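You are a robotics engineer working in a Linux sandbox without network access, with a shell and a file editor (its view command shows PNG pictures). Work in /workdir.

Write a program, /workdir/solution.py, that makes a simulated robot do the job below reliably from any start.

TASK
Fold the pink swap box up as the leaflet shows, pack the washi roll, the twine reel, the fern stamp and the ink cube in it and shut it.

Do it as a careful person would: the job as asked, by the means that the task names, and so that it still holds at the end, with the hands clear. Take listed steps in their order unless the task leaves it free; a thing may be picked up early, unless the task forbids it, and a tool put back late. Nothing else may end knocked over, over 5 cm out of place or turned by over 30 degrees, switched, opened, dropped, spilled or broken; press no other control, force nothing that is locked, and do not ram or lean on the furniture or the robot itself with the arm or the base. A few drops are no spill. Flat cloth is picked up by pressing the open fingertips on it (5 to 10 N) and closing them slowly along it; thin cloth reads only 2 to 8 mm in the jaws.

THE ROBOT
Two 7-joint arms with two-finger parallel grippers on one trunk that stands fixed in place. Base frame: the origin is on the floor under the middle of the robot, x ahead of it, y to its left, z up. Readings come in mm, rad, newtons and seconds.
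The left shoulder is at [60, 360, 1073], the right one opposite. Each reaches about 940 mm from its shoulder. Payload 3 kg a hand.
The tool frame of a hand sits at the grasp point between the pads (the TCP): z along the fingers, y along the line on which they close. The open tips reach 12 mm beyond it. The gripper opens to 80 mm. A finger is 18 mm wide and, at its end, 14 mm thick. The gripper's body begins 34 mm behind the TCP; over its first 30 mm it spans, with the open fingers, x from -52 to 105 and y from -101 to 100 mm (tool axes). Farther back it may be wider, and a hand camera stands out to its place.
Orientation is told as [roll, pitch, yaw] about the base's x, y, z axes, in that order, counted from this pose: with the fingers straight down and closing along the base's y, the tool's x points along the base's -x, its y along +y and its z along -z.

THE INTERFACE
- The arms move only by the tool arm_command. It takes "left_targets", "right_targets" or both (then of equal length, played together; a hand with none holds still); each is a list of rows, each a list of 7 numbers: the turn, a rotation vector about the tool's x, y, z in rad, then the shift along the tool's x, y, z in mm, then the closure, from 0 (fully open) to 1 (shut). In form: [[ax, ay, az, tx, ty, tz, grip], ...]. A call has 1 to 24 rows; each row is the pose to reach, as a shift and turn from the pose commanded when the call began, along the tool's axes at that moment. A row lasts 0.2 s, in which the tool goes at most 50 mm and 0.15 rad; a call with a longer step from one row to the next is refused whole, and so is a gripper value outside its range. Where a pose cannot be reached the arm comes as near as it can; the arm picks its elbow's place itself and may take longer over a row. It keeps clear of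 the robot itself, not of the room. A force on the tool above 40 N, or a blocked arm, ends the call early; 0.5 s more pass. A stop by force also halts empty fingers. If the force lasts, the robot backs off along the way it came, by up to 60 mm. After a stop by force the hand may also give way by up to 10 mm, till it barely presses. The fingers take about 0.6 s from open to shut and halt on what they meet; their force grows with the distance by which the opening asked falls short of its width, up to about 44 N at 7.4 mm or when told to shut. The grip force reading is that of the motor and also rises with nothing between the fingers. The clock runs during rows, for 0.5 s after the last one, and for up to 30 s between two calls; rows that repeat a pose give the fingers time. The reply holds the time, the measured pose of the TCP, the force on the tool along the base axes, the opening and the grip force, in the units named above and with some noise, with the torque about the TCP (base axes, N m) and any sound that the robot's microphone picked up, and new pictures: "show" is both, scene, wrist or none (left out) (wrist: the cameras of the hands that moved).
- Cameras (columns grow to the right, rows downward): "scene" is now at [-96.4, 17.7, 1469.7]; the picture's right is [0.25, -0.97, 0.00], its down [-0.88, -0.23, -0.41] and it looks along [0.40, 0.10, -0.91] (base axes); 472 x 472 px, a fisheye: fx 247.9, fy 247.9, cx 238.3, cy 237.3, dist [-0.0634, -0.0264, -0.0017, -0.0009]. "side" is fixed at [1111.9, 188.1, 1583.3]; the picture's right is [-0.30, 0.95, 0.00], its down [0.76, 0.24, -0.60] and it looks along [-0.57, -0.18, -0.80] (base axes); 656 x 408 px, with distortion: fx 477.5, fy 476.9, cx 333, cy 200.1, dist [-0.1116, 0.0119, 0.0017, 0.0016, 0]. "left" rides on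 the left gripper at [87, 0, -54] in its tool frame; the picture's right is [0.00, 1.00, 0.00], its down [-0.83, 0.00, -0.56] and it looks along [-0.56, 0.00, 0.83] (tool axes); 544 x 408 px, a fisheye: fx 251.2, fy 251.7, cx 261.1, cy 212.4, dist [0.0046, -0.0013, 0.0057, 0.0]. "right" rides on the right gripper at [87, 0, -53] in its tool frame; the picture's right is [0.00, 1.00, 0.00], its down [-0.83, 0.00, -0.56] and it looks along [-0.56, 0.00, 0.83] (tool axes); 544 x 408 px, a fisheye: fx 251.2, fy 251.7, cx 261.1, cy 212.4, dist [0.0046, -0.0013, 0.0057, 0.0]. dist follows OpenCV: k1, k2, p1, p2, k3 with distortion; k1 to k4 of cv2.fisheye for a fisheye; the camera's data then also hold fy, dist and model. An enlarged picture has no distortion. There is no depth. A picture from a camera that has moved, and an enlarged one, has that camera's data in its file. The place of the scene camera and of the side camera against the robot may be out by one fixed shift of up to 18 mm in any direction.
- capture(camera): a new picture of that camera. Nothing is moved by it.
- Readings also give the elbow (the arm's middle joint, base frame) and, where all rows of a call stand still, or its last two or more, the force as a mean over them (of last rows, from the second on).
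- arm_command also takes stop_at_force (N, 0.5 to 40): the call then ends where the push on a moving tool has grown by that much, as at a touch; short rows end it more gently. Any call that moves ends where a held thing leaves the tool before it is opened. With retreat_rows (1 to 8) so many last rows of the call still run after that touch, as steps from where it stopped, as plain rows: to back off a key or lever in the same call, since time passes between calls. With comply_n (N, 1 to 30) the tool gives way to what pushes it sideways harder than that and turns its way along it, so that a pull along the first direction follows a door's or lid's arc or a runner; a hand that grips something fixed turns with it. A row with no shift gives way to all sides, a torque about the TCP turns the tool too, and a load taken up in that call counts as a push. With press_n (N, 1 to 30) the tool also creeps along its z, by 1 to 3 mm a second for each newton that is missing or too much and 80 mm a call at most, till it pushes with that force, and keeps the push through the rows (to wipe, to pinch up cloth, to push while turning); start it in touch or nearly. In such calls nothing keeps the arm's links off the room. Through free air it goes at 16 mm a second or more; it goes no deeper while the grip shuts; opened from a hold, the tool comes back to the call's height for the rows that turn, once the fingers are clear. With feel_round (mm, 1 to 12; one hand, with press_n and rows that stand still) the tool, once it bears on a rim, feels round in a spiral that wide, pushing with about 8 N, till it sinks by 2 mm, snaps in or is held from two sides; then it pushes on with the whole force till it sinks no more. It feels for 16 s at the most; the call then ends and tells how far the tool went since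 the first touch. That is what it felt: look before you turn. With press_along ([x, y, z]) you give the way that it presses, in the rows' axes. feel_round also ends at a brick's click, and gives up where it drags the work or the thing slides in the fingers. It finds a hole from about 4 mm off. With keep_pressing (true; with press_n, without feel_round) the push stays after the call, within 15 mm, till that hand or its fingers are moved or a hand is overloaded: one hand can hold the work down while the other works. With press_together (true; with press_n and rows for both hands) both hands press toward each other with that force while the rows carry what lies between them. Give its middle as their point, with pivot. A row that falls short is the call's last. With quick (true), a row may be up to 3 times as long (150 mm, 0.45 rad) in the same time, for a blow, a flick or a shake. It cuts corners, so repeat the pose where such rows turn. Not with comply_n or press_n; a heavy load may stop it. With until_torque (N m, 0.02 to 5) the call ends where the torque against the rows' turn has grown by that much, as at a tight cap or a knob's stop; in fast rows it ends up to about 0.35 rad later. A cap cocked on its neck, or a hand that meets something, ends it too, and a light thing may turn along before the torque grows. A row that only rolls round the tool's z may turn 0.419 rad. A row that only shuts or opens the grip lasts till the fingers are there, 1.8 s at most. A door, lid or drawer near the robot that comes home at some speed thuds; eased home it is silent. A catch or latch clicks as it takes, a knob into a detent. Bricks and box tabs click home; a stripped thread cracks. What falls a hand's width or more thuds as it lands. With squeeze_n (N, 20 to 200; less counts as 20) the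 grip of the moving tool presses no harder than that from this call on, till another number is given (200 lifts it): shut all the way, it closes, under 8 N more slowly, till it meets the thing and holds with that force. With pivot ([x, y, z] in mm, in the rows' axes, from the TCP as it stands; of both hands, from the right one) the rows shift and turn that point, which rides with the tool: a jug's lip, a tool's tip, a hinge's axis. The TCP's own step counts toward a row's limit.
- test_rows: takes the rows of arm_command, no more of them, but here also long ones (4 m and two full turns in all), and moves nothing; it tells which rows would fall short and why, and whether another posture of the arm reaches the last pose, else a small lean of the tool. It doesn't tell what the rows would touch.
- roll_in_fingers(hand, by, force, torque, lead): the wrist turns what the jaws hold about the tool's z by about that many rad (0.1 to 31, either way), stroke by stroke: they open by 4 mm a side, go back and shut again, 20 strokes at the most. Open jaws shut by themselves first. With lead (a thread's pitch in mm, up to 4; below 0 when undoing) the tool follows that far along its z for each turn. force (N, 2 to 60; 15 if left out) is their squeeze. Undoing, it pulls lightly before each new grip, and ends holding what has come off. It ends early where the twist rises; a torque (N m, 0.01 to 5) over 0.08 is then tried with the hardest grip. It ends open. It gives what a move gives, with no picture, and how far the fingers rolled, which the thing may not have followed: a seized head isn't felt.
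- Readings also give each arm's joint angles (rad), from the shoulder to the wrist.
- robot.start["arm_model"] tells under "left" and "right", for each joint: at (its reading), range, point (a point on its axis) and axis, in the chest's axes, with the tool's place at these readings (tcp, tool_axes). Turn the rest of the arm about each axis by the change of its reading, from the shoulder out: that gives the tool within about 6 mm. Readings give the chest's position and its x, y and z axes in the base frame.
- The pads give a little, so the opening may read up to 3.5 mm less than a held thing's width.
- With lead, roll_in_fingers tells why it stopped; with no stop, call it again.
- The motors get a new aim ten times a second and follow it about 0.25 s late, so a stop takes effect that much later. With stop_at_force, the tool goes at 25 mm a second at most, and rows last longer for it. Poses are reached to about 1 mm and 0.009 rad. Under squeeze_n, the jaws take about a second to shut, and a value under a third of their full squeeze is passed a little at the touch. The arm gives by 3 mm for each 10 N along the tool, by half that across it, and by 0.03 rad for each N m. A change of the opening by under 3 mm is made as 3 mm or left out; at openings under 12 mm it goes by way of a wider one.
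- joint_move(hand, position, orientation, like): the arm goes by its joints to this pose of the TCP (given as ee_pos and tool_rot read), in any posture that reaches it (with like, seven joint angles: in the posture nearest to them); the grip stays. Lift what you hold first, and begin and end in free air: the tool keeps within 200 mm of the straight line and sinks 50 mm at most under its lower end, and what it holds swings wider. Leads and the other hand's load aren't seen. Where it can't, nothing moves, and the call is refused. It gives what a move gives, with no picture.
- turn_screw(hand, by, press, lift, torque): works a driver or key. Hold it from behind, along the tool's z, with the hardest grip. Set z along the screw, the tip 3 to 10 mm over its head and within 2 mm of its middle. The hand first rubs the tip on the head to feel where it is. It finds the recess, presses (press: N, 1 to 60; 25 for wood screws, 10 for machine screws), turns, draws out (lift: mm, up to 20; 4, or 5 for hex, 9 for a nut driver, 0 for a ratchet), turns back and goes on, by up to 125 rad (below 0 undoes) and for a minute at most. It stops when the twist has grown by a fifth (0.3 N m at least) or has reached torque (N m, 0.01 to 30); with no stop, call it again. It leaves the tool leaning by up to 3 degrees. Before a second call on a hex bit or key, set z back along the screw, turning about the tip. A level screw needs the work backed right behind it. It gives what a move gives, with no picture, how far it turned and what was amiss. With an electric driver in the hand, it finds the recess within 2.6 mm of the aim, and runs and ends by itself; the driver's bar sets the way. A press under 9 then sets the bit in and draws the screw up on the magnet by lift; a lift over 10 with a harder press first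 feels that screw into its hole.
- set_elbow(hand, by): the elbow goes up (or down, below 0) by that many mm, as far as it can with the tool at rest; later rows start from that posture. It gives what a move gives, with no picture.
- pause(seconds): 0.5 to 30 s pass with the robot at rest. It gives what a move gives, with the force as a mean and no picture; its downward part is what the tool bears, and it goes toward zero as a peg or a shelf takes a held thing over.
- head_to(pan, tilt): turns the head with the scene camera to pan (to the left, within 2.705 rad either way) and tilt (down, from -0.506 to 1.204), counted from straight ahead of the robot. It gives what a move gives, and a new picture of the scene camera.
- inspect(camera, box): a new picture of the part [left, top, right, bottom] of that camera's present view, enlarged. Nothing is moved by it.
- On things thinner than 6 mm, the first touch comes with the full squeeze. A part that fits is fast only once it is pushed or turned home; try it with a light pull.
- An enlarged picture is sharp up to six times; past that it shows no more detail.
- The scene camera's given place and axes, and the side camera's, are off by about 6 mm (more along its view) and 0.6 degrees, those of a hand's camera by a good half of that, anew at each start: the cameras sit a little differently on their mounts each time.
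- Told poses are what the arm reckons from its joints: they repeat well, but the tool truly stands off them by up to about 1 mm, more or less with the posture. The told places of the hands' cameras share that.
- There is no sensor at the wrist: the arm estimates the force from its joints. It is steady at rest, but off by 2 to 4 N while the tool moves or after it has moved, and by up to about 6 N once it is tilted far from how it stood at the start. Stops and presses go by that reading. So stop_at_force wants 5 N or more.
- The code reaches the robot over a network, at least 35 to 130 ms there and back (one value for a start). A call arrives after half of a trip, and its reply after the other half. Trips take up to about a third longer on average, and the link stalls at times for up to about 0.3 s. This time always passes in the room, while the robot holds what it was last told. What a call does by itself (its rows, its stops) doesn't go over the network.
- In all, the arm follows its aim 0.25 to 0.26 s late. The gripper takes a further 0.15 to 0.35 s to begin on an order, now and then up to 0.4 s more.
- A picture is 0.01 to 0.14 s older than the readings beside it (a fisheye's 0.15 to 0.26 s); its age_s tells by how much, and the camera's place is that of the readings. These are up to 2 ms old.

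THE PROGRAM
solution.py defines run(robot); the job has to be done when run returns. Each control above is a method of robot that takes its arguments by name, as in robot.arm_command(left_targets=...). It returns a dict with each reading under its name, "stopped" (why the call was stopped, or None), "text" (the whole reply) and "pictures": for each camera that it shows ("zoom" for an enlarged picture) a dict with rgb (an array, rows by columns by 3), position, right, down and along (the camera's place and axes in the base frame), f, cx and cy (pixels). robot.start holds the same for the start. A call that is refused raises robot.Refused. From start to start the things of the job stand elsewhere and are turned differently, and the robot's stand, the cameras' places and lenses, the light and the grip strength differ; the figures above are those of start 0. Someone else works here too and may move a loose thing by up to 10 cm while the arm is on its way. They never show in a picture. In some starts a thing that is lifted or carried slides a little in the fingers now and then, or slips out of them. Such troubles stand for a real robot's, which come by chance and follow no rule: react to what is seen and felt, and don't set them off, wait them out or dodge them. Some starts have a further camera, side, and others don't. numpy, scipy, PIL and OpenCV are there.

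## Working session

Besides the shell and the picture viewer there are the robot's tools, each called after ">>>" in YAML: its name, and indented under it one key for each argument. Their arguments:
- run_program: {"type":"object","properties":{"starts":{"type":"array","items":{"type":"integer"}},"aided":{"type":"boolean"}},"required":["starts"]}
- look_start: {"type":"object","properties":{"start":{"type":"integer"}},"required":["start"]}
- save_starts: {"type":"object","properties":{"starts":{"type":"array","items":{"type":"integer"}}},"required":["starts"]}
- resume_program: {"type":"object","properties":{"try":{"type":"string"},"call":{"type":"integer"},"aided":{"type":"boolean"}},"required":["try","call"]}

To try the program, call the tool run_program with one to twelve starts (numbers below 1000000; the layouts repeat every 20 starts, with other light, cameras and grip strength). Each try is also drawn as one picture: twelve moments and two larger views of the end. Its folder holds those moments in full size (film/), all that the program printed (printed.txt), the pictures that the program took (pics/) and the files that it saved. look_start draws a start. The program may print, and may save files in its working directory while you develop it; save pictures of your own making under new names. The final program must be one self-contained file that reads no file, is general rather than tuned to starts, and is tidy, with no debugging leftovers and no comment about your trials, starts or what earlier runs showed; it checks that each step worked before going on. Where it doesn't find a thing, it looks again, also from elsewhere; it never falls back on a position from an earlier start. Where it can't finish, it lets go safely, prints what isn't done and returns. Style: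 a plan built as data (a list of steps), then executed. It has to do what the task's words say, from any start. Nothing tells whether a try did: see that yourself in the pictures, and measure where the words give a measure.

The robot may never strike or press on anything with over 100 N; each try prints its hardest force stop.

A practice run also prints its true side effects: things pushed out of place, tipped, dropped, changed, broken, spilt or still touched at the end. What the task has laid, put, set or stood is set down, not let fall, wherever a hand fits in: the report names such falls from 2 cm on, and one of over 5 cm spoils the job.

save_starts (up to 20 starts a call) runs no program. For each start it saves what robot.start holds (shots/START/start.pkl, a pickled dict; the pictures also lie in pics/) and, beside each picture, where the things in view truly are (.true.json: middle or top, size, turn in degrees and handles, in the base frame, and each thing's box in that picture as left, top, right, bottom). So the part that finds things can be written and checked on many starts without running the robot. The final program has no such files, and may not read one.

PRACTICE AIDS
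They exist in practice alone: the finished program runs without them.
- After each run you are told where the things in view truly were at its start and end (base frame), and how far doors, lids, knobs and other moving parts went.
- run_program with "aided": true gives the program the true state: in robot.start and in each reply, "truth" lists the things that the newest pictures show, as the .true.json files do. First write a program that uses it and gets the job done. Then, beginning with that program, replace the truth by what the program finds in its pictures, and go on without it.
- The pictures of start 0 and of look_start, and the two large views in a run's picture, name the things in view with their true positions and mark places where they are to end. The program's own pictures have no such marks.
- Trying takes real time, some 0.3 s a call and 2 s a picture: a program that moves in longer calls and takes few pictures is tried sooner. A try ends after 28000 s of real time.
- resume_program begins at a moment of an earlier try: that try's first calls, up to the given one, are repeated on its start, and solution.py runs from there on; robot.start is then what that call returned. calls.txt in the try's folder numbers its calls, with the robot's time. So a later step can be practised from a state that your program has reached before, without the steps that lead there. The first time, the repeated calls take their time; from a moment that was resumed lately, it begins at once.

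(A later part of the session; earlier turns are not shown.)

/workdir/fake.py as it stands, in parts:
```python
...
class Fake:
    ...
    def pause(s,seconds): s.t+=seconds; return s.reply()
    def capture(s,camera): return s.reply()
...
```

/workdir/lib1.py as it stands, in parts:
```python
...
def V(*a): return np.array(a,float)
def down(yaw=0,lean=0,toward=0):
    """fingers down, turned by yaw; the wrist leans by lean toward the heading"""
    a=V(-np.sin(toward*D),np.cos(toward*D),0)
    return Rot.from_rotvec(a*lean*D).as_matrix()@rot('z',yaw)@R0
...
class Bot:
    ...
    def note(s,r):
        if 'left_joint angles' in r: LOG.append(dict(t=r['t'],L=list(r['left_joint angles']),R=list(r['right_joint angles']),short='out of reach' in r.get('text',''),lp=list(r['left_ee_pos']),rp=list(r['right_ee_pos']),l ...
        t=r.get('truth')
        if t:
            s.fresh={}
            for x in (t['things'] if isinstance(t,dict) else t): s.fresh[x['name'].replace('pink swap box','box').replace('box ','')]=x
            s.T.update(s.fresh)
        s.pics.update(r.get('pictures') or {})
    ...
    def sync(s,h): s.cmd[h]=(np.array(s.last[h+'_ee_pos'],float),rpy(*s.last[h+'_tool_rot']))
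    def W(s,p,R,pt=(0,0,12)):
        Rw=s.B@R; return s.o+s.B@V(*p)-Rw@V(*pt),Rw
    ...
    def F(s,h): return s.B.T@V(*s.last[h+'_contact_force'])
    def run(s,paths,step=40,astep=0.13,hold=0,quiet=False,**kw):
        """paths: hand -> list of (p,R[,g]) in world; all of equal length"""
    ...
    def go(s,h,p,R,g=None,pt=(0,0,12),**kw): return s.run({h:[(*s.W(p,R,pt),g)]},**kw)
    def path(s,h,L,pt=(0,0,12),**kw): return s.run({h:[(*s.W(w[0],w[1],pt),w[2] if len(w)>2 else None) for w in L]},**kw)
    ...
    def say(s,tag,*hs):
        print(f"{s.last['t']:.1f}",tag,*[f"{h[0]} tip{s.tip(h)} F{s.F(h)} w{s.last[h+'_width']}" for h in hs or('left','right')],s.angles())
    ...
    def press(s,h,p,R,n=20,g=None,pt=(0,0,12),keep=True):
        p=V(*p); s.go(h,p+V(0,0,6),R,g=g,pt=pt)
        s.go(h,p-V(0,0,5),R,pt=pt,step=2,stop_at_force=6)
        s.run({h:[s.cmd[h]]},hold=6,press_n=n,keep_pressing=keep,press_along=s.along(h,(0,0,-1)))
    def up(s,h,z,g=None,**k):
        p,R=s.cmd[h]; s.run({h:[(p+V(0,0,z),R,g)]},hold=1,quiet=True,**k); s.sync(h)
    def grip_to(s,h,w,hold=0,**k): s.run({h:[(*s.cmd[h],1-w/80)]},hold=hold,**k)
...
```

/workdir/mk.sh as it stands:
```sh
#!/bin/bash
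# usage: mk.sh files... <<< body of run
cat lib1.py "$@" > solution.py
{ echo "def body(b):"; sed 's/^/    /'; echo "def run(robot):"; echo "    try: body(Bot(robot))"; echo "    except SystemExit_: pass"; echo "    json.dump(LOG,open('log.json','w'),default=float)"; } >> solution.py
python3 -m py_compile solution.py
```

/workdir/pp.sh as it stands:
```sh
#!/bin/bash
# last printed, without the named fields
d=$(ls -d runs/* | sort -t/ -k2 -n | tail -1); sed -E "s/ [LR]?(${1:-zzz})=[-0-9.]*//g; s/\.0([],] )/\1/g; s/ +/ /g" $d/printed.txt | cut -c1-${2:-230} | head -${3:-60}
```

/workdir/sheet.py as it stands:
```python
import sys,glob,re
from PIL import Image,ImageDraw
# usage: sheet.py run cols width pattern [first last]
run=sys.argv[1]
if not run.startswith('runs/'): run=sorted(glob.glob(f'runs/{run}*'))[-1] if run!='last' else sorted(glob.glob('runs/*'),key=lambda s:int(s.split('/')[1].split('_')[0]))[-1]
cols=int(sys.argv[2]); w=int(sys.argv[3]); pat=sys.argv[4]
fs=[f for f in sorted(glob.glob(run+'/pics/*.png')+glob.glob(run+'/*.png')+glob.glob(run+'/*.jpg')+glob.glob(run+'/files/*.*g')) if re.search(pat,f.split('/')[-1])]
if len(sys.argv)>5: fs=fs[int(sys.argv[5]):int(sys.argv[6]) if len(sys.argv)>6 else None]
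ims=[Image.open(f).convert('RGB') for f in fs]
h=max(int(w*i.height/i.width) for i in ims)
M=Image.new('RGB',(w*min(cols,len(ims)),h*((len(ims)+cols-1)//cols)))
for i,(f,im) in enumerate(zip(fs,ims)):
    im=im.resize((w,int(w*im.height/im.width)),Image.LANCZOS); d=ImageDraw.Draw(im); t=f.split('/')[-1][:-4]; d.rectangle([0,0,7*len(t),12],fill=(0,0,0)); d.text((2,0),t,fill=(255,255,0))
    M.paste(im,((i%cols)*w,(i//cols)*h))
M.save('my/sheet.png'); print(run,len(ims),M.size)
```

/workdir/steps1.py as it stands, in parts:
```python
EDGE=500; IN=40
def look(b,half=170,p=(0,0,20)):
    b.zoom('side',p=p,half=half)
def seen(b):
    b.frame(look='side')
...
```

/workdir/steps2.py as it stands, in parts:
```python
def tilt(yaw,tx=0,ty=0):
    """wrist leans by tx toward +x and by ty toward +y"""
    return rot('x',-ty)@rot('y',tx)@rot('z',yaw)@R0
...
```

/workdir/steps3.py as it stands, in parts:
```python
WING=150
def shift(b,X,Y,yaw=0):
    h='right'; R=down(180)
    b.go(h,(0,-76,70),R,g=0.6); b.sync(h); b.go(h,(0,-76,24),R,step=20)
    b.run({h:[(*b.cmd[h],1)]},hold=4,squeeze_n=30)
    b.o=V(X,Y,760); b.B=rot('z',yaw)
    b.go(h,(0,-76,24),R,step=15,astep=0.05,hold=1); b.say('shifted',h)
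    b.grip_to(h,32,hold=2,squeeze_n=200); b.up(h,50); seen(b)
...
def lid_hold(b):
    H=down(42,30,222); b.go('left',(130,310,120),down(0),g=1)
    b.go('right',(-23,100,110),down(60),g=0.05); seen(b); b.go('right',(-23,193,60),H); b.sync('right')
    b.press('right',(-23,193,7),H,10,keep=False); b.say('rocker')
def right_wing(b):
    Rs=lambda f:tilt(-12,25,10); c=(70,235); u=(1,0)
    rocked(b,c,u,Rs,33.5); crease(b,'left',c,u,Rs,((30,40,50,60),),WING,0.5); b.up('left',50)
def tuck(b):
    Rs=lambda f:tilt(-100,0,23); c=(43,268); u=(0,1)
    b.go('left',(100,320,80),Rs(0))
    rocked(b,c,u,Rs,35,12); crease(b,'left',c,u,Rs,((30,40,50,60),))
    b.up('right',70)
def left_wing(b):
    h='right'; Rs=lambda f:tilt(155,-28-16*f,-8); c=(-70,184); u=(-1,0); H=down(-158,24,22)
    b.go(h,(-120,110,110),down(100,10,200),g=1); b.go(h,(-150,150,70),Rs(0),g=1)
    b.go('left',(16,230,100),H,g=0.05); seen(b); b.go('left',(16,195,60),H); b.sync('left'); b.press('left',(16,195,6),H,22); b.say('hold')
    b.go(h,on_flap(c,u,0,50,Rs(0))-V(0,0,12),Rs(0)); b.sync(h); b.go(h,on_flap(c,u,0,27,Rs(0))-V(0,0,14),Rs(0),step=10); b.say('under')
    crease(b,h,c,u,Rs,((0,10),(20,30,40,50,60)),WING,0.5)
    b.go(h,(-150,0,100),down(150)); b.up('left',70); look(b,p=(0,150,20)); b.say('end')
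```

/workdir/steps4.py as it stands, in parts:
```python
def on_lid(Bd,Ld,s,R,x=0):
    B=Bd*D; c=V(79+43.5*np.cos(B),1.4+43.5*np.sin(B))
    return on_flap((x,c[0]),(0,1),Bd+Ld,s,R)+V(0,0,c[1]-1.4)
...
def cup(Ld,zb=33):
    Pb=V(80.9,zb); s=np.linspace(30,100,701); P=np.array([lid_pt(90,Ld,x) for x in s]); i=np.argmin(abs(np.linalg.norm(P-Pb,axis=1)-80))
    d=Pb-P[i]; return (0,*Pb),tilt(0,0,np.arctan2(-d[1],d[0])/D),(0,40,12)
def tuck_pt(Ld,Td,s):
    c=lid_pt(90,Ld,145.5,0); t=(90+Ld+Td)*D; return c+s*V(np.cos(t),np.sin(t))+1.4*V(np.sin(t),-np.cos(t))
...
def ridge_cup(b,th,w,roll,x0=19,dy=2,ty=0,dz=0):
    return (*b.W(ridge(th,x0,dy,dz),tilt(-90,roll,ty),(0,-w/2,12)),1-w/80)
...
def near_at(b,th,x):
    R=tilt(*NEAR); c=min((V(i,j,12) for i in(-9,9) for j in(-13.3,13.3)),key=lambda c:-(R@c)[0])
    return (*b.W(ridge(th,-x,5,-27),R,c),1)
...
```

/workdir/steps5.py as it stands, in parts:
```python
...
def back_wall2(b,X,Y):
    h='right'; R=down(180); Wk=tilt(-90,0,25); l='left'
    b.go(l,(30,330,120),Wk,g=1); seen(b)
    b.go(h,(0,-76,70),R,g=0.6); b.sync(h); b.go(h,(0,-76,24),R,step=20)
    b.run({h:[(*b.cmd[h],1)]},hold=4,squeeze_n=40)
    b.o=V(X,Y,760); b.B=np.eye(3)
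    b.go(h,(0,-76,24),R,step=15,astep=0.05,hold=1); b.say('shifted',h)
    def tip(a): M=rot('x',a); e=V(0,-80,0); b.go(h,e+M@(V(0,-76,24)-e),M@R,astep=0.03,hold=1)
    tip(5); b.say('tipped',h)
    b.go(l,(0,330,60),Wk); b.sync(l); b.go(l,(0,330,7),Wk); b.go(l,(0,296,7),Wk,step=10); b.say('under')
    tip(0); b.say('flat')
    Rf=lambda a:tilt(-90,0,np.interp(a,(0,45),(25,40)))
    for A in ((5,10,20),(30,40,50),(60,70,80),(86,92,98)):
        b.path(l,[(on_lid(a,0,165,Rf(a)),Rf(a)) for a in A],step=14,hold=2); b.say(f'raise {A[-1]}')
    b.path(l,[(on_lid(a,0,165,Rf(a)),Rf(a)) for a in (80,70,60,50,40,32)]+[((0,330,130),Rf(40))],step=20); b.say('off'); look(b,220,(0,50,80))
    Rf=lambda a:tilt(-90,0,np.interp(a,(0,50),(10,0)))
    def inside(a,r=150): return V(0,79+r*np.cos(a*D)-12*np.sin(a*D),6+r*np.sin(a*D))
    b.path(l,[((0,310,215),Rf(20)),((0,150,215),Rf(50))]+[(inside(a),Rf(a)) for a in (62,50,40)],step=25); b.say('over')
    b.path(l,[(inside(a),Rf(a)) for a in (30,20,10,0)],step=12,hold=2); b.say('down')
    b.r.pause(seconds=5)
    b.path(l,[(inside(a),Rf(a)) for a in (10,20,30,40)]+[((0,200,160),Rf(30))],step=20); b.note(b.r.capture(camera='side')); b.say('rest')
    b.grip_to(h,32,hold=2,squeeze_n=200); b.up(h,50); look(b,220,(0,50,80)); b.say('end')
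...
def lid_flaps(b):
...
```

```bash
cd /workdir && sed -n '170,215p' runs/046_start0/calls.txt | cut -c1-140; tail -22 solution.py
```

```text
170 295.5 s arm_command
171 296.8 s arm_command
172 298.0 s arm_command
173 299.1 s arm_command
174 299.2 s inspect
175 301.6 s arm_command
176 302.8 s arm_command
177 304.4 s arm_command
178 305.5 s arm_command
179 305.6 s inspect
180 305.7 s capture
181 308.0 s arm_command
182 308.8 s arm_command
183 310.3 s arm_command
184 310.4 s capture
185 311.8 s arm_command
186 311.9 s capture
187 313.1 s arm_command
188 313.1 s capture
189 314.3 s arm_command
190 314.3 s capture
191 315.9 s arm_command
192 315.9 s capture
193 318.4 s arm_command
194 318.5 s capture
195 319.8 s arm_command
196 320.9 s arm_command
197 322.9 s arm_command
198 324.9 s arm_command
199 326.2 s arm_command
200 327.4 s arm_command
201 328.5 s arm_command
202 329.9 s arm_command
203 331.2 s arm_command
204 333.4 s arm_command
205 336.2 s arm_command
206 339.0 s arm_command
207 341.1 s arm_command
208 345.3 s arm_command
209 345.4 s inspect
210 350.1 s arm_command
211 353.5 s arm_command
212 359.0 s pause
213 361.8 s arm_command
214 361.9 s capture
215 363.4 s arm_command
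    b.go(hold,lid_arc(at,36)+V(0,0,30),H,g=0.05); b.sync(hold)
    b.path(hold,[(lid_arc(at,a),H) for a in (36,24,12,5)],step=12); b.say('lid low')
    b.press(hold,at,H,22); b.say('hold')
    r=lambda a:np.interp(a,(0,60,130),(29,27,25)); Rf=lambda a:Rs(np.interp(a,(60,150),(0,1)))
    b.path(h,[(on_flap(c,u,a,r(a),Rf(a)),Rf(a)) for a in np.linspace(35,top,int((top-35)/12)+1)],hold=2,step=8); b.say(f'fold {top}')
    b.r.pause(seconds=wait)
    b.path(h,[(on_flap(c,u,a,r(a),Rf(a)),Rf(a)) for a in np.linspace(top,top*.4,6)]+[(V(*c,top*.3-5)+55*U,R),(V(*c,110)+75*U,R)],step=20); b.say('off')
    b.path(hold,[(lid_arc(at,a),H) for a in (10,20,36)]+[(lid_arc(at,36)+V(0,0,50),H)],step=15); b.sync(hold); look(b,220,(0,150,40)); b.say('rest')
def lid_flaps(b):
    H=down(42,30,222); b.go('left',(130,310,150),down(0),g=1); b.go('right',(-23,60,140),down(60),g=0.05); seen(b)
    lid_flap(b,'right',H,V(-23,193,7),'left',(70,235),(1,0),lambda f:tilt(-12,25,10),33.5,112); seen(b)
    b.go('left',(130,350,130),tilt(-70,0,23))
    lid_flap(b,'right',H,V(-23,193,7),'left',(43,268),(0,1),lambda f:tilt(-100,0,23),35,170); seen(b)
    b.go('right',(-130,90,140),down(100,10,200),g=1); b.go('left',(30,250,170),down(-158,24,22),g=0.05)
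    lid_flap(b,'left',down(-158,24,22),V(16,195,6),'right',(-70,184),(-1,0),lambda f:tilt(155,-28-16*f,-8),33.5,112)
    b.go('right',(-150,0,120),down(150)); b.go('left',(50,330,180),down(-90)); seen(b); b.say('end')
def body(b):
    seen(b); b.mute=('ear',); seat(b); b.mute=('inner','front','ear','top','side'); back_wall2(b,EDGE+70,60); lid_flaps(b)
def run(robot):
    try: body(Bot(robot))
    except SystemExit_: pass
    json.dump(LOG,open('log.json','w'),default=float)
```

```bash
cd /workdir && python3 - <<'E'
s=open('steps5.py').read()
s=s.replace("tip(5); b.say('tipped',h)","tip(8); b.say('tipped',h)")
s=s.replace("b.go(l,(0,296,7),Wk,step=10)","b.go(l,(0,299,7),Wk,step=10)")
s=s.replace("""    for A in ((5,10,20),(30,40,50),(60,70,80),(86,92,98)):
        b.path(l,[(on_lid(a,0,165,Rf(a)),Rf(a)) for a in A],step=14,hold=2); b.say(f'raise {A[-1]}')
    b.path(l,[(on_lid(a,0,165,Rf(a)),Rf(a)) for a in (80,70,60,50,40,32)]+[((0,330,130),Rf(40))],step=20); b.say('off'); look(b,220,(0,50,80))
    Rf=lambda a:tilt(-90,0,np.interp(a,(0,50),(10,0)))
    def inside(a,r=150): return V(0,79+r*np.cos(a*D)-12*np.sin(a*D),6+r*np.sin(a*D))
    b.path(l,[((0,310,215),Rf(20)),((0,150,215),Rf(50))]+[(inside(a),Rf(a)) for a in (62,50,40)],step=25); b.say('over')""",
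"""    S=lambda a:np.interp(a,(0,20,50),(167,165,130))
    for A in (((5,0),(10,0),(20,0)),((30,0),(40,0),(50,0)),((60,0),(70,0),(80,0),(90,0)),((90,10),(90,20),(90,30)),((90,36),)):
        b.path(l,[(on_lid(*a,S(a[0]),Rf(a[0])),Rf(a[0])) for a in A],step=14,hold=2); b.note(b.r.capture(camera='side')); b.say(f'raise {A[-1]}')
    b.r.pause(seconds=4)
    b.path(l,[(on_lid(90,a,130,Rf(90)),Rf(90)) for a in (20,10)]+[(on_lid(a,0,130,Rf(a)),Rf(a)) for a in (90,80,70,60,50,40,32)]+[((0,330,130),Rf(40))],step=20); b.say('off'); look(b,220,(0,50,80))
    Rf=lambda a:tilt(-90,0,np.interp(a,(0,50),(10,0)))
    def inside(a,r=150): return V(0,79+r*np.cos(a*D)-12*np.sin(a*D),6+r*np.sin(a*D))
    b.path(l,[((0,310,225),Rf(20)),((0,150,225),Rf(50))]+[(inside(a),Rf(a)) for a in (62,50,40)],step=25); b.say('over')""")
s=s.replace("    b.r.pause(seconds=5)\n    b.path(l,[(inside","    b.path(l,[(inside")
open('steps5.py','w').write(s)
E
./mk.sh steps1.py steps2.py steps3.py steps4.py steps5.py <<'E'
seen(b); b.mute=('inner','front','ear','top','side'); back_wall2(b,EDGE+70,60); lid_flaps(b)
E
```

```text
(no output)
```

>>> resume_program:
  try: "runs/046_start0"
  call: 192
  aided: true

```text
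start 0: the program ran to its end; ended at 452 s after 79 calls; force stops 0; side effects: none; picture: runs/047_start0/film.png
truly, at the start (base frame, mm): pink swap box middle [646.0, 144.0, 761.0], turned -1.0 degrees; washi roll middle [679.0, -223.0, 774.0], turned -100.0 degrees; pink swap box inside top [646.0, 146.0, 763.0], turned -1.0 degrees; twine reel middle [665.0, -301.0, 779.0], turned -100.0 degrees; fern stamp middle [601.0, -209.0, 775.0], turned -96.0 degrees; ink cube middle [587.0, -287.0, 774.0], turned -105.0 degrees; pink swap box back wall middle [647.0, 245.0, 761.0], turned to -0.0 degrees (shut 90.0, open 0.0); box leaflet middle [855.0, 217.0, 883.0], turned -89.0 degrees; pink swap box right side middle [742.0, 143.0, 761.0], turned to 0.0 degrees (shut 90.0, open 0.0); pink swap box left side middle [551.0, 145.0, 761.0], turned to 0.0 degrees (shut 90.0, open 0.0); pink swap box right back ear middle [743.0, 243.0, 761.0], turned to 0.0 degrees (shut 90.0, open 0.0); pink swap box left back ear middle [552.0, 245.0, 761.0], turned to 0.0 degrees (shut 90.0, open 0.0); pink swap box front wall middle [645.0, 43.0, 761.0], turned to -0.0 degrees (shut 90.0, open 0.0); pink swap box lid middle [648.0, 340.0, 761.0], turned to 0.0 degrees (shut 90.0, open 0.0); pink swap box wall top middle [645.0, 19.0, 761.0], turned to 0.0 degrees (shut 90.0, open 0.0); pink swap box right lid wing middle [734.0, 342.0, 761.0], turned to 0.0 degrees (shut 90.0, open 0.0)
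truly, at the end (base frame, mm): pink swap box middle [573.0, 52.0, 761.0], turned -1.0 degrees; washi roll middle [679.0, -223.0, 774.0], turned -100.0 degrees; pink swap box inside top [573.0, 54.0, 763.0], turned -1.0 degrees; twine reel middle [665.0, -301.0, 779.0], turned -100.0 degrees; fern stamp middle [601.0, -209.0, 775.0], turned -96.0 degrees; ink cube middle [587.0, -287.0, 774.0], turned -105.0 degrees; pink swap box left side middle [499.0, 53.0, 783.0], turned to 89.0 degrees (shut 90.0, open 0.0); pink swap box lid flap middle [576.0, 313.0, 821.0], turned to 89.9 degrees (shut 90.0, open 0.0); pink swap box left back ear middle [524.0, 128.0, 783.0], turned to 91.8 degrees (shut 90.0, open 0.0); pink swap box left front ear middle [525.0, -23.0, 783.0], turned to 89.5 degrees (shut 90.0, open 0.0); pink swap box wall top middle [572.0, -24.0, 805.0], turned to 87.2 degrees (shut 90.0, open 0.0); pink swap box inner wall middle [572.0, -20.0, 784.0], turned to 91.9 degrees (shut 90.0, open 0.0); pink swap box front wall middle [572.0, -27.0, 783.0], turned to 89.3 degrees (shut 90.0, open 0.0); pink swap box right lid wing middle [655.0, 244.0, 800.0], turned to 53.7 degrees (shut 90.0, open 0.0); pink swap box lid middle [576.0, 246.0, 786.0], turned to 6.1 degrees (shut 90.0, open 0.0); pink swap box back wall middle [574.0, 153.0, 765.0], turned to 8.3 degrees (shut 90.0, open 0.0)
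truly, parts that move: pink swap box back wall turns from 90 (shut) to 0 (open) degrees: -0 at the start, -1.2 to 41.5 on the way, 8.3 at the end; pink swap box right side turns from 90 (shut) to 0 (open) degrees: 0 at the start, 0 to 89 on the way, 89 at the end; pink swap box left side turns from 90 (shut) to 0 (open) degrees: 0 at the start, 0 to 89 on the way, 89 at the end; pink swap box right back ear turns from 90 (shut) to 0 (open) degrees: 0 at the start, 0 to 87.8 on the way, 87.5 at the end; pink swap box left back ear turns from 90 (shut) to 0 (open) degrees: 0 at the start, 0 to 92 on the way, 91.8 at the end; pink swap box front wall turns from 90 (shut) to 0 (open) degrees: -0 at the start, -0 to 90.7 on the way, 89.3 at the end; pink swap box lid turns from 90 (shut) to 0 (open) degrees: 0 at the start, -0.4 to 35.3 on the way, 6.1 at the end; pink swap box wall top turns from 90 (shut) to 0 (open) degrees: 0 at the start, 0 to 88.3 on the way, 87.2 at the end
3 backwall=7.3 lid=6.1 Rlidwing=53.8 | box [568.0, 57.0, 761.0] 0.0 tilt 0
405.5 lid low l tip[ 42.4 305.1   5.6] F[ 1.1  0.2 -0.9] w0.0 r tip[-22.9 192.4  17.1] F[-1.1 -2.7  2. ] w76.3 backwall=7.4 lid=5.3 lidflap=1.7 Rlidwing=53.8 | box [563.0, 56.0, 777.0] -1.0 tilt 9
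409.8 hold l tip[ 42.1 305.2   4.4] F[ 1.2  1.5 -2.5] w0.0 r tip[-22.1 193.4   7.2] F[-4.  -8.1 21.9] w76.3 backwall=7.5 lid=5.0 lidflap=28.7 Rlidwing=53.8 | box [563.0, 58.0, 782.0] -2.0 tilt 12
   OFF left 4.6
413.6 fold 170 l tip[ 43.9 239.7  12.6] F[0.2 9.5 4.8] w0.0 r tip[-22.1 193.4   7.1] F[-3.7 -7.9 21.9] w76.3 backwall=7.5 lid=5.0 lidflap=163.7 Rlidwing=53.8 | box [563.0, 58.0, 782.0] -2.0 tilt 12
417.8 off l tip[ 43.  343.  109.7] F[ 1.1  0.6 -0.9] w0.0 r tip[-22.1 193.4   7.2] F[-3.6 -8.4 21.8] w76.3 backwall=7.5 lid=5.0 lidflap=164.8 Rlidwing=53.8 | box [563.0, 58.0, 782.0] -2.0 tilt 12
   OFF right 11.4
420.5 rest l tip[ 43.3 343.  108.9] F[ 0.7  0.2 -0.7] w0.0 r tip[-22.7 171.1 112.5] F[ 0.7  0.4 -0.6] w76.3 backwall=7.5 lid=6.2 lidflap=95.3 Rlidwing=53.8 | box [563.0, 55.0, 761.0] -1.0 tilt 0
429.8 under l tip[ 31.1 250.3 169.3] F[ 1.4 -0.7 -1.6] w76.0 r tip[-107.2  183.3    8. ] F[-1.7 -0.8 -0.5] w0.0 backwall=7.9 lid=6.5 lidflap=95.2 Rlidwing=53.8 | box [565.0, 52.0, 761.0] -2.0 tilt 0
433.9 lid low l tip[ 16.1 194.3  16.1] F[ 0.7  0.3 -1.1] w76.0 r tip[-107.4  183.8    8.4] F[-0.6 -0.  -0.4] w0.0 backwall=8.1 lid=4.9 lidflap=90.1 Rlidwing=53.8 | box [572.0, 54.0, 788.0] -1.0 tilt 13
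438.4 hold l tip[ 16.7 194.8   6.3] F[-5.   2.7 21.8] w76.0 r tip[-107.8  183.8    8.8] F[-1.1 -0.5  0.2] w0.0 backwall=8.4 lid=3.2 lidflap=90.1 Rlidwing=53.7 | box [573.0, 54.0, 780.0] -1.0 tilt 12
440.8 fold 112 l tip[ 16.8 194.8   6.3] F[-5.2  2.9 21.8] w76.0 r tip[-71.5 184.1  17.1] F[-3.9 -1.2  1.6] w0.0 backwall=8.4 lid=3.2 lidflap=90.1 Rlidwing=53.7 | box [573.0, 54.0, 780.0] -1.0 tilt 12
445.0 off l tip[ 16.8 194.8   6.3] F[-4.7  2.7 21.5] w76.0 r tip[-145.3  182.7  109.8] F[-0.6 -1.3 -1.3] w0.0 backwall=8.4 lid=3.2 lidflap=90.1 Rlidwing=53.7 | box [573.0, 54.0, 780.0] -1.0 tilt 12
   OFF left 9.0
447.8 rest l tip[ 15.6 174.  115.3] F[ 2.1  1.2 -2.2] w76.0 r tip[-144.4  183.4  109.8] F[-0.9 -1.4 -0.8] w0.0 backwall=8.3 lid=6.1 lidflap=89.9 Rlidwing=53.7 | box [573.0, 52.0, 761.0] -1.0 tilt 0
452.2 end l tip[ 42.9 331.7 180.7] F[ 0.7 -0.8 -1.3] w76.0 r tip[-160.4    3.1  118.6] F[-1.3  0.7 -0.1] w0.0 backwall=8.3 lid=6.1 lidflap=89.9 Rlidwing=53.7 | box [573.0, 52.0, 761.0] -1.0 tilt 0
```

```bash
cd /workdir && ./pp.sh zzz 250 40; python3 sheet.py last 3 600 'zoom'
```

```text
324.2 shifted r tip[ -0.4 -76.2 24. ] F[-1.1 -0.9 1.1] w9.4 | box [570, 59, 762] 0.0 tilt 0
326.0 tipped r tip[ 0.5 -79.7 24.1] F[-0.6 -1.1 -0.7] w9.4 backwall=-1.2 | box [571, 58, 772] 0.0 tilt 8
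329.4 under l tip[ 0.3 299.4 7. ] F[ 0.4 -0.1 -0.7] w0.0 r tip[ 0.4 -79.9 24.1] F[-1.3 -1. -0.2] w9.4 | box [571, 58, 772] 0.0 tilt 7
331.2 flat l tip[ -0.1 300.2 7. ] F[-0.1 1.6 -0.8] w0.0 r tip[ 0.1 -76.7 24.2] F[-0.8 -2.6 -0.6] w9.4 lid=4.6 | box [571, 59, 762] 0.0 tilt 0
333.4 raise (20, 0) l tip[ -0.5 282.2 65.4] F[ 0.9 0.7 -1.6] w0.0 r tip[ -0.2 -76.6 24.3] F[-1.4 -1.4 -1.7] w9.4 lid=11.3 lidflap=1.4 | box [571, 59, 763] 0.0 tilt 1
336.2 raise (50, 0) l tip[ -1.1 198.6 127.3] F[1.2 3.2 0.1] w0.0 r tip[ -0.2 -77.1 24. ] F[-1.8 -4.4 -1.3] w9.4 lid=33.3 lidflap=-4.6 | box [570, 58, 762] 0.0 tilt 0
339.7 raise (90, 0) l tip[ -1.2 86.8 168.9] F[ 0.2 1. -0.8] w0.0 r tip[ -0.2 -76.8 24. ] F[-1.2 -2. -0.9] w9.4 lid=35.3 lidflap=-0.8 | box [571, 59, 763] 0.0 tilt 1
341.9 raise (90, 30) l tip[ -0.7 22.5 153. ] F[0.7 3.5 0.8] w0.0 r tip[ -0.1 -77.1 23.9] F[-0.7 -3.5 -0.5] w9.4 lid=34.3 lidflap=-0.8 | box [571, 59, 762] 0.0 tilt 0
 OFF left 10.5
343.1 raise (90, 36) l tip[ 1.2 17. 153.3] F[-4.6 17.6 22.4] w0.0 r tip[ 1.4 -80.9 23.8] F[ -0.4 -11.5 1.1] w9.4 lid=31.4 lidflap=-0.8 | box [573, 55, 762] -1.0 tilt 0
353.1 off l tip[ -0.8 329.6 130.2] F[ 0.1 1.1 -2.9] w0.0 r tip[ 0.2 -76.4 23.9] F[-0.5 -1.2 -0.1] w9.4 backwall=41.5 lidflap=-0.8 | box [571, 59, 762] 0.0 tilt 0
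357.8 over l tip[ -0.6 186.1 102. ] F[ 0.3 -1.2 0.4] w0.0 r tip[ 0.2 -76.1 23.9] F[-1.3 -0.8 0.2] w9.4 lid=12.7 lidflap=-0.8 | box [571, 59, 762] 0.0 tilt 0
361.2 down l tip[ -0.5 229.8 6.2] F[ 0.7 0.2 -0.7] w0.0 r tip[ 0.2 -76.3 23.9] F[-0.3 -1. 0.2] w9.4 lid=0.6 lidflap=-0.8 | box [571, 59, 762] 0.0 tilt 0
364.1 rest l tip[ -0.5 199.6 159.8] F[ 0.6 -0.4 -1.1] w0.0 r tip[ 0.1 -76.3 23.8] F[-0.5 -0.7 -1.3] w9.4 lid=6.3 lidflap=-0.8 | box [571, 59, 762] 0.0 tilt 0
366.9 end l tip[ -0.5 199.7 159.6] F[-0.1 0.6 -0.4] w0.0 r tip[ -0.5 -76. 74. ] F[-0.7 0.4 -1.3] w31.7 lid=6.3 lidflap=-0.8 | box [571, 59, 761] 0.0 tilt 0
378.5 under l tip[105.9 234. 9.1] F[ 1.3 -0.2 -1.5] w0.0 r tip[-23.5 60.8 139.6] F[-1.4 0. -1.3] w76.3 backwall=6.9 lid=6.5 lidflap=-0.8 | box [571, 59, 761] 0.0 tilt 0
382.6 lid low l tip[105.7 234.2 8.6] F[ 1.6 0.1 -2.6] w0.0 r tip[-23.2 191.8 16.9] F[-0.2 -2.1 1.6] w76.3 backwall=7.2 lid=5.0 lidflap=-0.8 Rlidwing=2.2 | box [566, 59, 779] 0.0 tilt 9
386.8 hold l tip[105.6 234. 7.3] F[ 2.8 -0.7 -5.9] w0.0 r tip[-22.2 193.8 7. ] F[-2.2 -4.8 20.3] w76.3 backwall=7.2 lid=4.7 Rlidwing=30.5 | box [568, 61, 781] 0.0 tilt 12
389.1 fold 112 l tip[ 72.3 234.5 22.9] F[4.6 0.5 1.2] w0.0 r tip[-22.2 193.8 7. ] F[-2.3 -4.9 20.8] w76.3 backwall=7.2 lid=4.7 Rlidwing=101.2 | box [568, 61, 781] 0.0 tilt 12
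393.4 off l tip[143.5 234.2 110.1] F[ 2. -0.3 -1.3] w0.0 r tip[-22.2 193.8 7. ] F[-1.9 -4.4 20.4] w76.3 backwall=7.2 lid=4.7 Rlidwing=53.8 | box [568, 61, 781] 0.0 tilt 12
 OFF right 13.2
396.1 rest l tip[144. 234.5 109.4] F[ 2. -0.3 -2.5] w0.0 r tip[-22.8 170.7 110.8] F[-1.5 0.9 -1.2] w76.3 backwall=7.3 lid=6.1 Rlidwing=53.8 | box [568, 57, 761] 0.0 tilt 0
402.2 under l tip[ 42.2 305.2 5.5] F[ 0.8 -0.3 -0.3] w0.0 r tip[-19.8 172.8 110.7] F[-0.4 -0.4 -0.3] w76.3 backwall=7.3 lid=6.1 Rlidwing=53.8 | box [568, 57, 761] 0.0 tilt 0
405.5 lid low l tip[ 42.4 305.1 5.6] F[ 1.1 0.2 -0.9] w0.0 r tip[-22.9 192.4 17.1] F[-1.1 -2.7 2. ] w76.3 backwall=7.4 lid=5.3 lidflap=1.7 Rlidwing=53.8 | box [563, 56, 777] -1.0 tilt 9
409.8 hold l tip[ 42.1 305.2 4.4] F[ 1.2 1.5 -2.5] w0.0 r tip[-22.1 193.4 7.2] F[-4. -8.1 21.9] w76.3 backwall=7.5 lid=5.0 lidflap=28.7 Rlidwing=53.8 | box [563, 58, 782] -2.0 tilt 12
 OFF left 4.6
413.6 fold 170 l tip[ 43.9 239.7 12.6] F[0.2 9.5 4.8] w0.0 r tip[-22.1 193.4 7.1] F[-3.7 -7.9 21.9] w76.3 backwall=7.5 lid=5.0 lidflap=163.7 Rlidwing=53.8 | box [563, 58, 782] -2.0 tilt 12
417.8 off l tip[ 43. 343. 109.7] F[ 1.1 0.6 -0.9] w0.0 r tip[-22.1 193.4 7.2] F[-3.6 -8.4 21.8] w76.3 backwall=7.5 lid=5.0 lidflap=164.8 Rlidwing=53.8 | box [563, 58, 782] -2.0 tilt 12
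 OFF right 11.4
420.5 rest l tip[ 43.3 343. 108.9] F[ 0.7 0.2 -0.7] w0.0 r tip[-22.7 171.1 112.5] F[ 0.7 0.4 -0.6] w76.3 backwall=7.5 lid=6.2 lidflap=95.3 Rlidwing=53.8 | box [563, 55, 761] -1.0 tilt 0
429.8 under l tip[ 31.1 250.3 169.3] F[ 1.4 -0.7 -1.6] w76.0 r tip[-107.2 183.3 8. ] F[-1.7 -0.8 -0.5] w0.0 backwall=7.9 lid=6.5 lidflap=95.2 Rlidwing=53.8 | box [565, 52, 761] -2.0 tilt 0
433.9 lid low l tip[ 16.1 194.3 16.1] F[ 0.7 0.3 -1.1] w76.0 r tip[-107.4 183.8 8.4] F[-0.6 -0. -0.4] w0.0 backwall=8.1 lid=4.9 lidflap=90.1 Rlidwing=53.8 | box [572, 54, 788] -1.0 tilt 13
438.4 hold l tip[ 16.7 194.8 6.3] F[-5. 2.7 21.8] w76.0 r tip[-107.8 183.8 8.8] F[-1.1 -0.5 0.2] w0.0 backwall=8.4 lid=3.2 lidflap=90.1 Rlidwing=53.7 | box [573, 54, 780] -1.0 tilt 12
440.8 fold 112 l tip[ 16.8 194.8 6.3] F[-5.2 2.9 21.8] w76.0 r tip[-71.5 184.1 17.1] F[-3.9 -1.2 1.6] w0.0 backwall=8.4 lid=3.2 lidflap=90.1 Rlidwing=53.7 | box [573, 54, 780] -1.0 tilt 12
445.0 off l tip[ 16.8 194.8 6.3] F[-4.7 2.7 21.5] w76.0 r tip[-145.3 182.7 109.8] F[-0.6 -1.3 -1.3] w0.0 backwall=8.4 lid=3.2 lidflap=90.1 Rlidwing=53.7 | box [573, 54, 780] -1.0 tilt 12
 OFF left 9.0
447.8 rest l tip[ 15.6 174. 115.3] F[ 2.1 1.2 -2.2] w76.0 r tip[-144.4 183.4 109.8] F[-0.9 -1.4 -0.8] w0.0 backwall=8.3 lid=6.1 lidflap=89.9 Rlidwing=53.7 | box [573, 52, 761] -1.0 tilt 0
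452.2 end l tip[ 42.9 331.7 180.7] F[ 0.7 -0.8 -1.3] w76.0 r tip[-160.4 3.1 118.6] F[-1.3 0.7 -0.1] w0.0 backwall=8.3 lid=6.1 lidflap=89.9 Rlidwing=53.7 | box [573, 52, 761] -1.0 tilt 0
runs/047_start0 5 (1800, 752)
```

View /workdir/my/sheet.png

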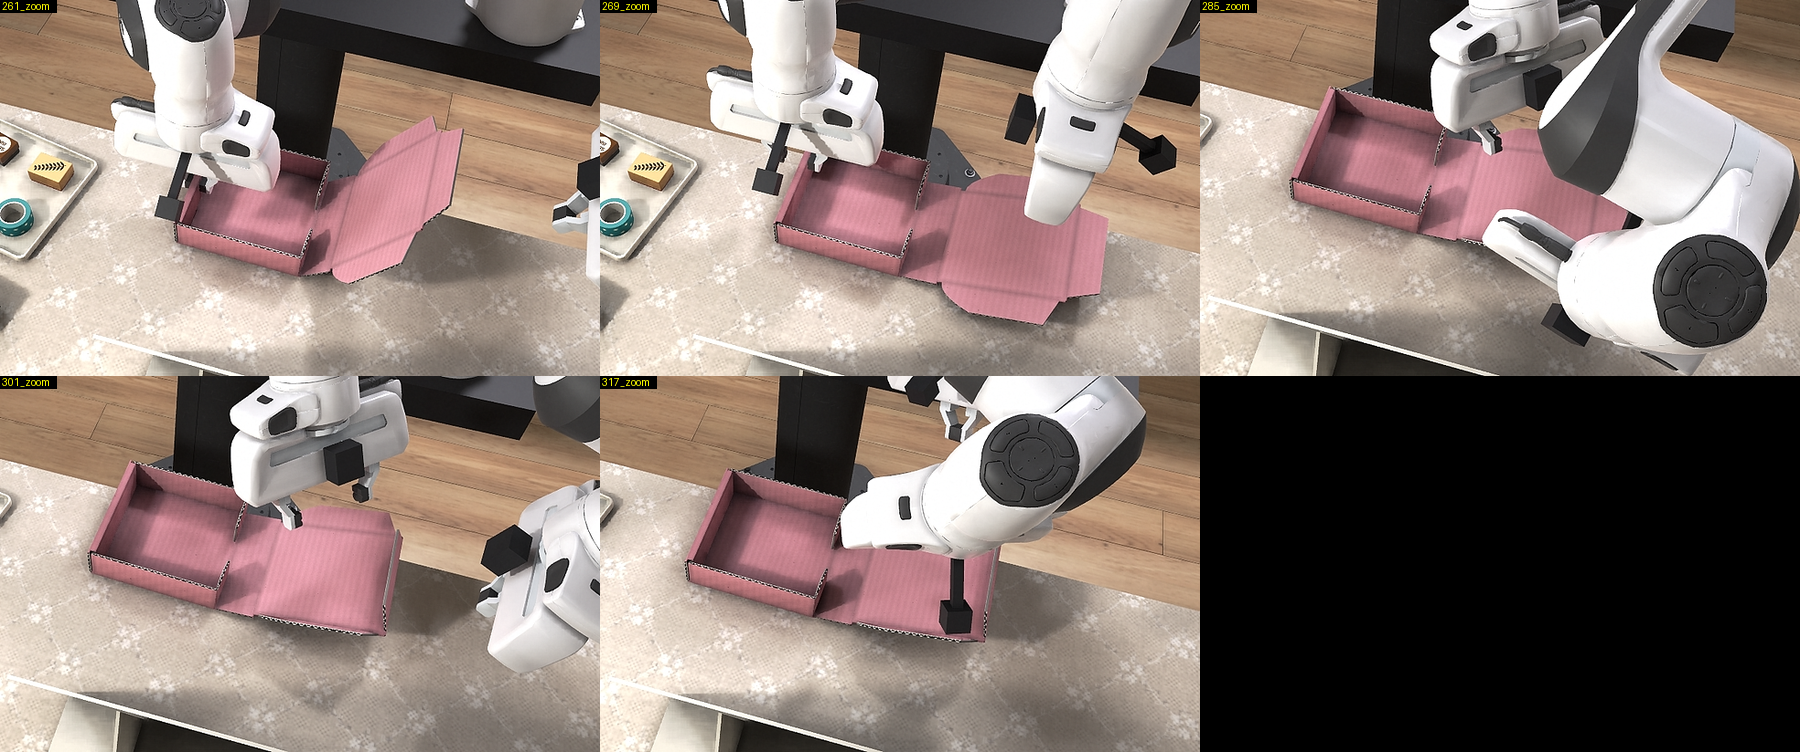

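```bash
cd /workdir && sed -i "s/((90,10),(90,20),(90,30)),((90,36),)):/((90,10),(90,18),(90,25))):/" steps5.py && sed -i 's/^WING=150/WING=112/' steps3.py && cat > steps6.py <<'E'
ITEMS=(('washi roll',45,20,(-28,32),135),('twine reel',36,30,(30,35),135),('fern stamp',34,22,(29,-29),180),('ink cube',34,21,(-30,-30),180))
def pack(b):
    h='right'; b.go('left',(0,330,180),down(-90),g=0)
    for name,w,ht,goal,gy in ITEMS:
        b.note(b.r.capture(camera='side')); t=b.T[name]; c=V(*t['centre']); z0=c[2]-ht/2
        yaw=t['yaw']+(45 if gy==135 else 0); per=180 if name=='fern stamp' else 90
        if name=='fern stamp': print(t)
        yaw=(yaw-gy+per/2+20)%per+gy-per/2-20; R=down(yaw); g=1-(w+16)/80
        P=lambda z:V(c[0],c[1],z0+z+12)
        b.run({h:[(P(110),R,g)]}); b.run({h:[(P(50),R,g)]}); b.sync(h); b.run({h:[(P(9),R,g)]},step=15)
        b.run({h:[(P(9),R,1)]},hold=5,squeeze_n=20); b.say('grip '+name,h)
        b.run({h:[(P(70),R,1)]},step=20); b.go(h,(*goal,3+9+58),down(gy),step=30); b.sync(h); b.say('over',h)
        b.go(h,(*goal,3+9+6),down(gy),step=15); b.go(h,(*goal,3+9-4),down(gy),step=2,stop_at_force=5); b.say('down',h)
        b.grip_to(h,w+8,hold=3); b.go(h,(*goal,75),down(gy),step=15); b.say('free',h)
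    b.go(h,(0,-170,130),down(120)); look(b,130); print([(n,b.B.T@(V(*b.T[n]['centre'])-b.o)) for n,*_ in ITEMS])
def wings_in(b,X):
    h='right'; H=tilt(90,0,-30); pt=(8,0,12); l='left'; Wk=tilt(-90,0,25); ip=(0,-46.65,12); x=19-6.65
    b.go(l,(52,330,110),Wk,g=0); seen(b); shift(b,X,b.o[1])
    b.go(h,(0,-110,90),H,g=0.3); b.go(h,(0,-77,60),H,pt=pt); b.sync(h)
    b.press(h,(0,-77,46),H,15,pt=pt); b.say('hold')
    b.go(l,(x,300,7),Wk,pt=ip); b.sync(l); b.go(l,(x,268,7),Wk,pt=ip,step=10); b.say('under')
    Rf=lambda a:tilt(-90,0,np.interp(a,(0,45),(25,40)))
    for A in (((5,0,139),(10,0,138),(20,0,136),(30,0,134)),((40,0,132),(50,0,130),(60,0,130),(70,0,130),(80,0,130),(90,0,130)),((90,10,130),(90,20,132),(90,30,134),(90,38,136))):
        b.path(l,[(on_lid(*a,Rf(a[0]),x),Rf(a[0])) for a in A],step=12,hold=2,pt=ip); b.say(f'shut {A[-1]}')
    b.run({l:[ridge_cup(b,49,80,0,ty=38),ridge_cup(b,49,80,0,ty=15),ridge_cup(b,49,80,24,ty=5)]},step=6,hold=1); b.say('cup')
    look(b,220,(0,0,60)); b.up(h,12); b.go(h,(0,-120,70),H); b.go(h,(-110,-110,110),tilt(50,-20,-15),g=1)
    b.run({h:[near_at(b,49,115)]}); b.sync(h); b.run({h:[near_at(b,49,92)]}); b.say('let go'); look(b,180,(0,0,60))
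    for w,xn in ((68,80),(52,67)):
        b.run({l:[ridge_cup(b,49,w,24,ty=5)],h:[near_at(b,49,xn)]},step=3,hold=3); b.say(f'squeeze {w}')
    look(b,180,(0,0,60))
    for A in ((46,43),(40,37),(34,31,28)):
        b.run({l:[ridge_cup(b,a,52,24,ty=5) for a in A],h:[near_at(b,a,67) for a in A]},step=4,hold=2); b.say(f'in {A[-1]}')
        if b.F(l)[2]>12: return
    b.run({l:[ridge_cup(b,28,72,24,ty=5)],h:[near_at(b,28,92)]},step=5,hold=2); b.say('release'); look(b,180,(0,0,60))
    b.go(h,(-130,-130,130),tilt(45,-15,-10)); b.up(l,50); b.go(l,(0,130,190),down(0),g=0); seen(b); b.say('free'); look(b,180,(0,0,60))
def tuck_in(b):
    h='right'; l='left'; G=tilt(90,0,-38); gp=(-9,0,12)
    b.go(h,(0,-130,80),G,g=1,pt=gp); b.sync(h)
    p,R=b.W(*cup(58)); b.run({l:[(p+V(0,25,50),R,0)]}); b.sync(l); b.run({l:[(p+V(0,12,0),R,0),(p,R,0)]},step=8); b.say('cup')
    b.run({l:[b.W(*cup(a)) for a in (62,68)]},step=5,hold=1); b.say('68')
    b.go(h,(0,-100,66),G,pt=gp)
    b.go(h,(0,*tuck_pt(68,98,18)),G,pt=gp,step=4,hold=2); b.say('tuck in'); look(b,150,(0,0,40))
    for A in ((72,76),(78,80)):
        b.run({l:[b.W(*cup(a)) for a in A],h:[b.W((0,*tuck_pt(a,98,np.interp(a,(68,80),(18,8)))),G,gp) for a in A]},step=5,hold=2); b.say(f'in {A[-1]}')
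    look(b,150,(0,0,40)); b.go(h,(0,-100,75),G,pt=gp); b.go(h,(0,-170,120),G,pt=gp); b.say('guide off')
    for a in (85,88,90,92,94):
        b.run({l:[b.W(*cup(a))]},step=5,hold=2); b.note(b.r.capture(camera='side')); b.say(f'down {a}','left')
    b.sync(l); p,R=b.cmd[l]; b.run({l:[(p+V(0,6,6),R),(p+V(0,20,60),R),(p+V(0,150,100),R)]},step=10); b.note(b.r.capture(camera='side')); b.say('up',l)
    b.r.pause(seconds=20); b.note(b.r.capture(camera='side')); b.say('later',l); look(b,150,(0,0,40))
E
./mk.sh steps1.py steps2.py steps3.py steps4.py steps5.py steps6.py <<'E'
seen(b); b.mute=('inner','front','ear','top','side'); back_wall2(b,EDGE+42,60); lid_hold(b); right_wing(b); tuck(b); left_wing(b); seen(b); pack(b); wings_in(b,EDGE+90); tuck_in(b)
E
```

```text
(no output)
```

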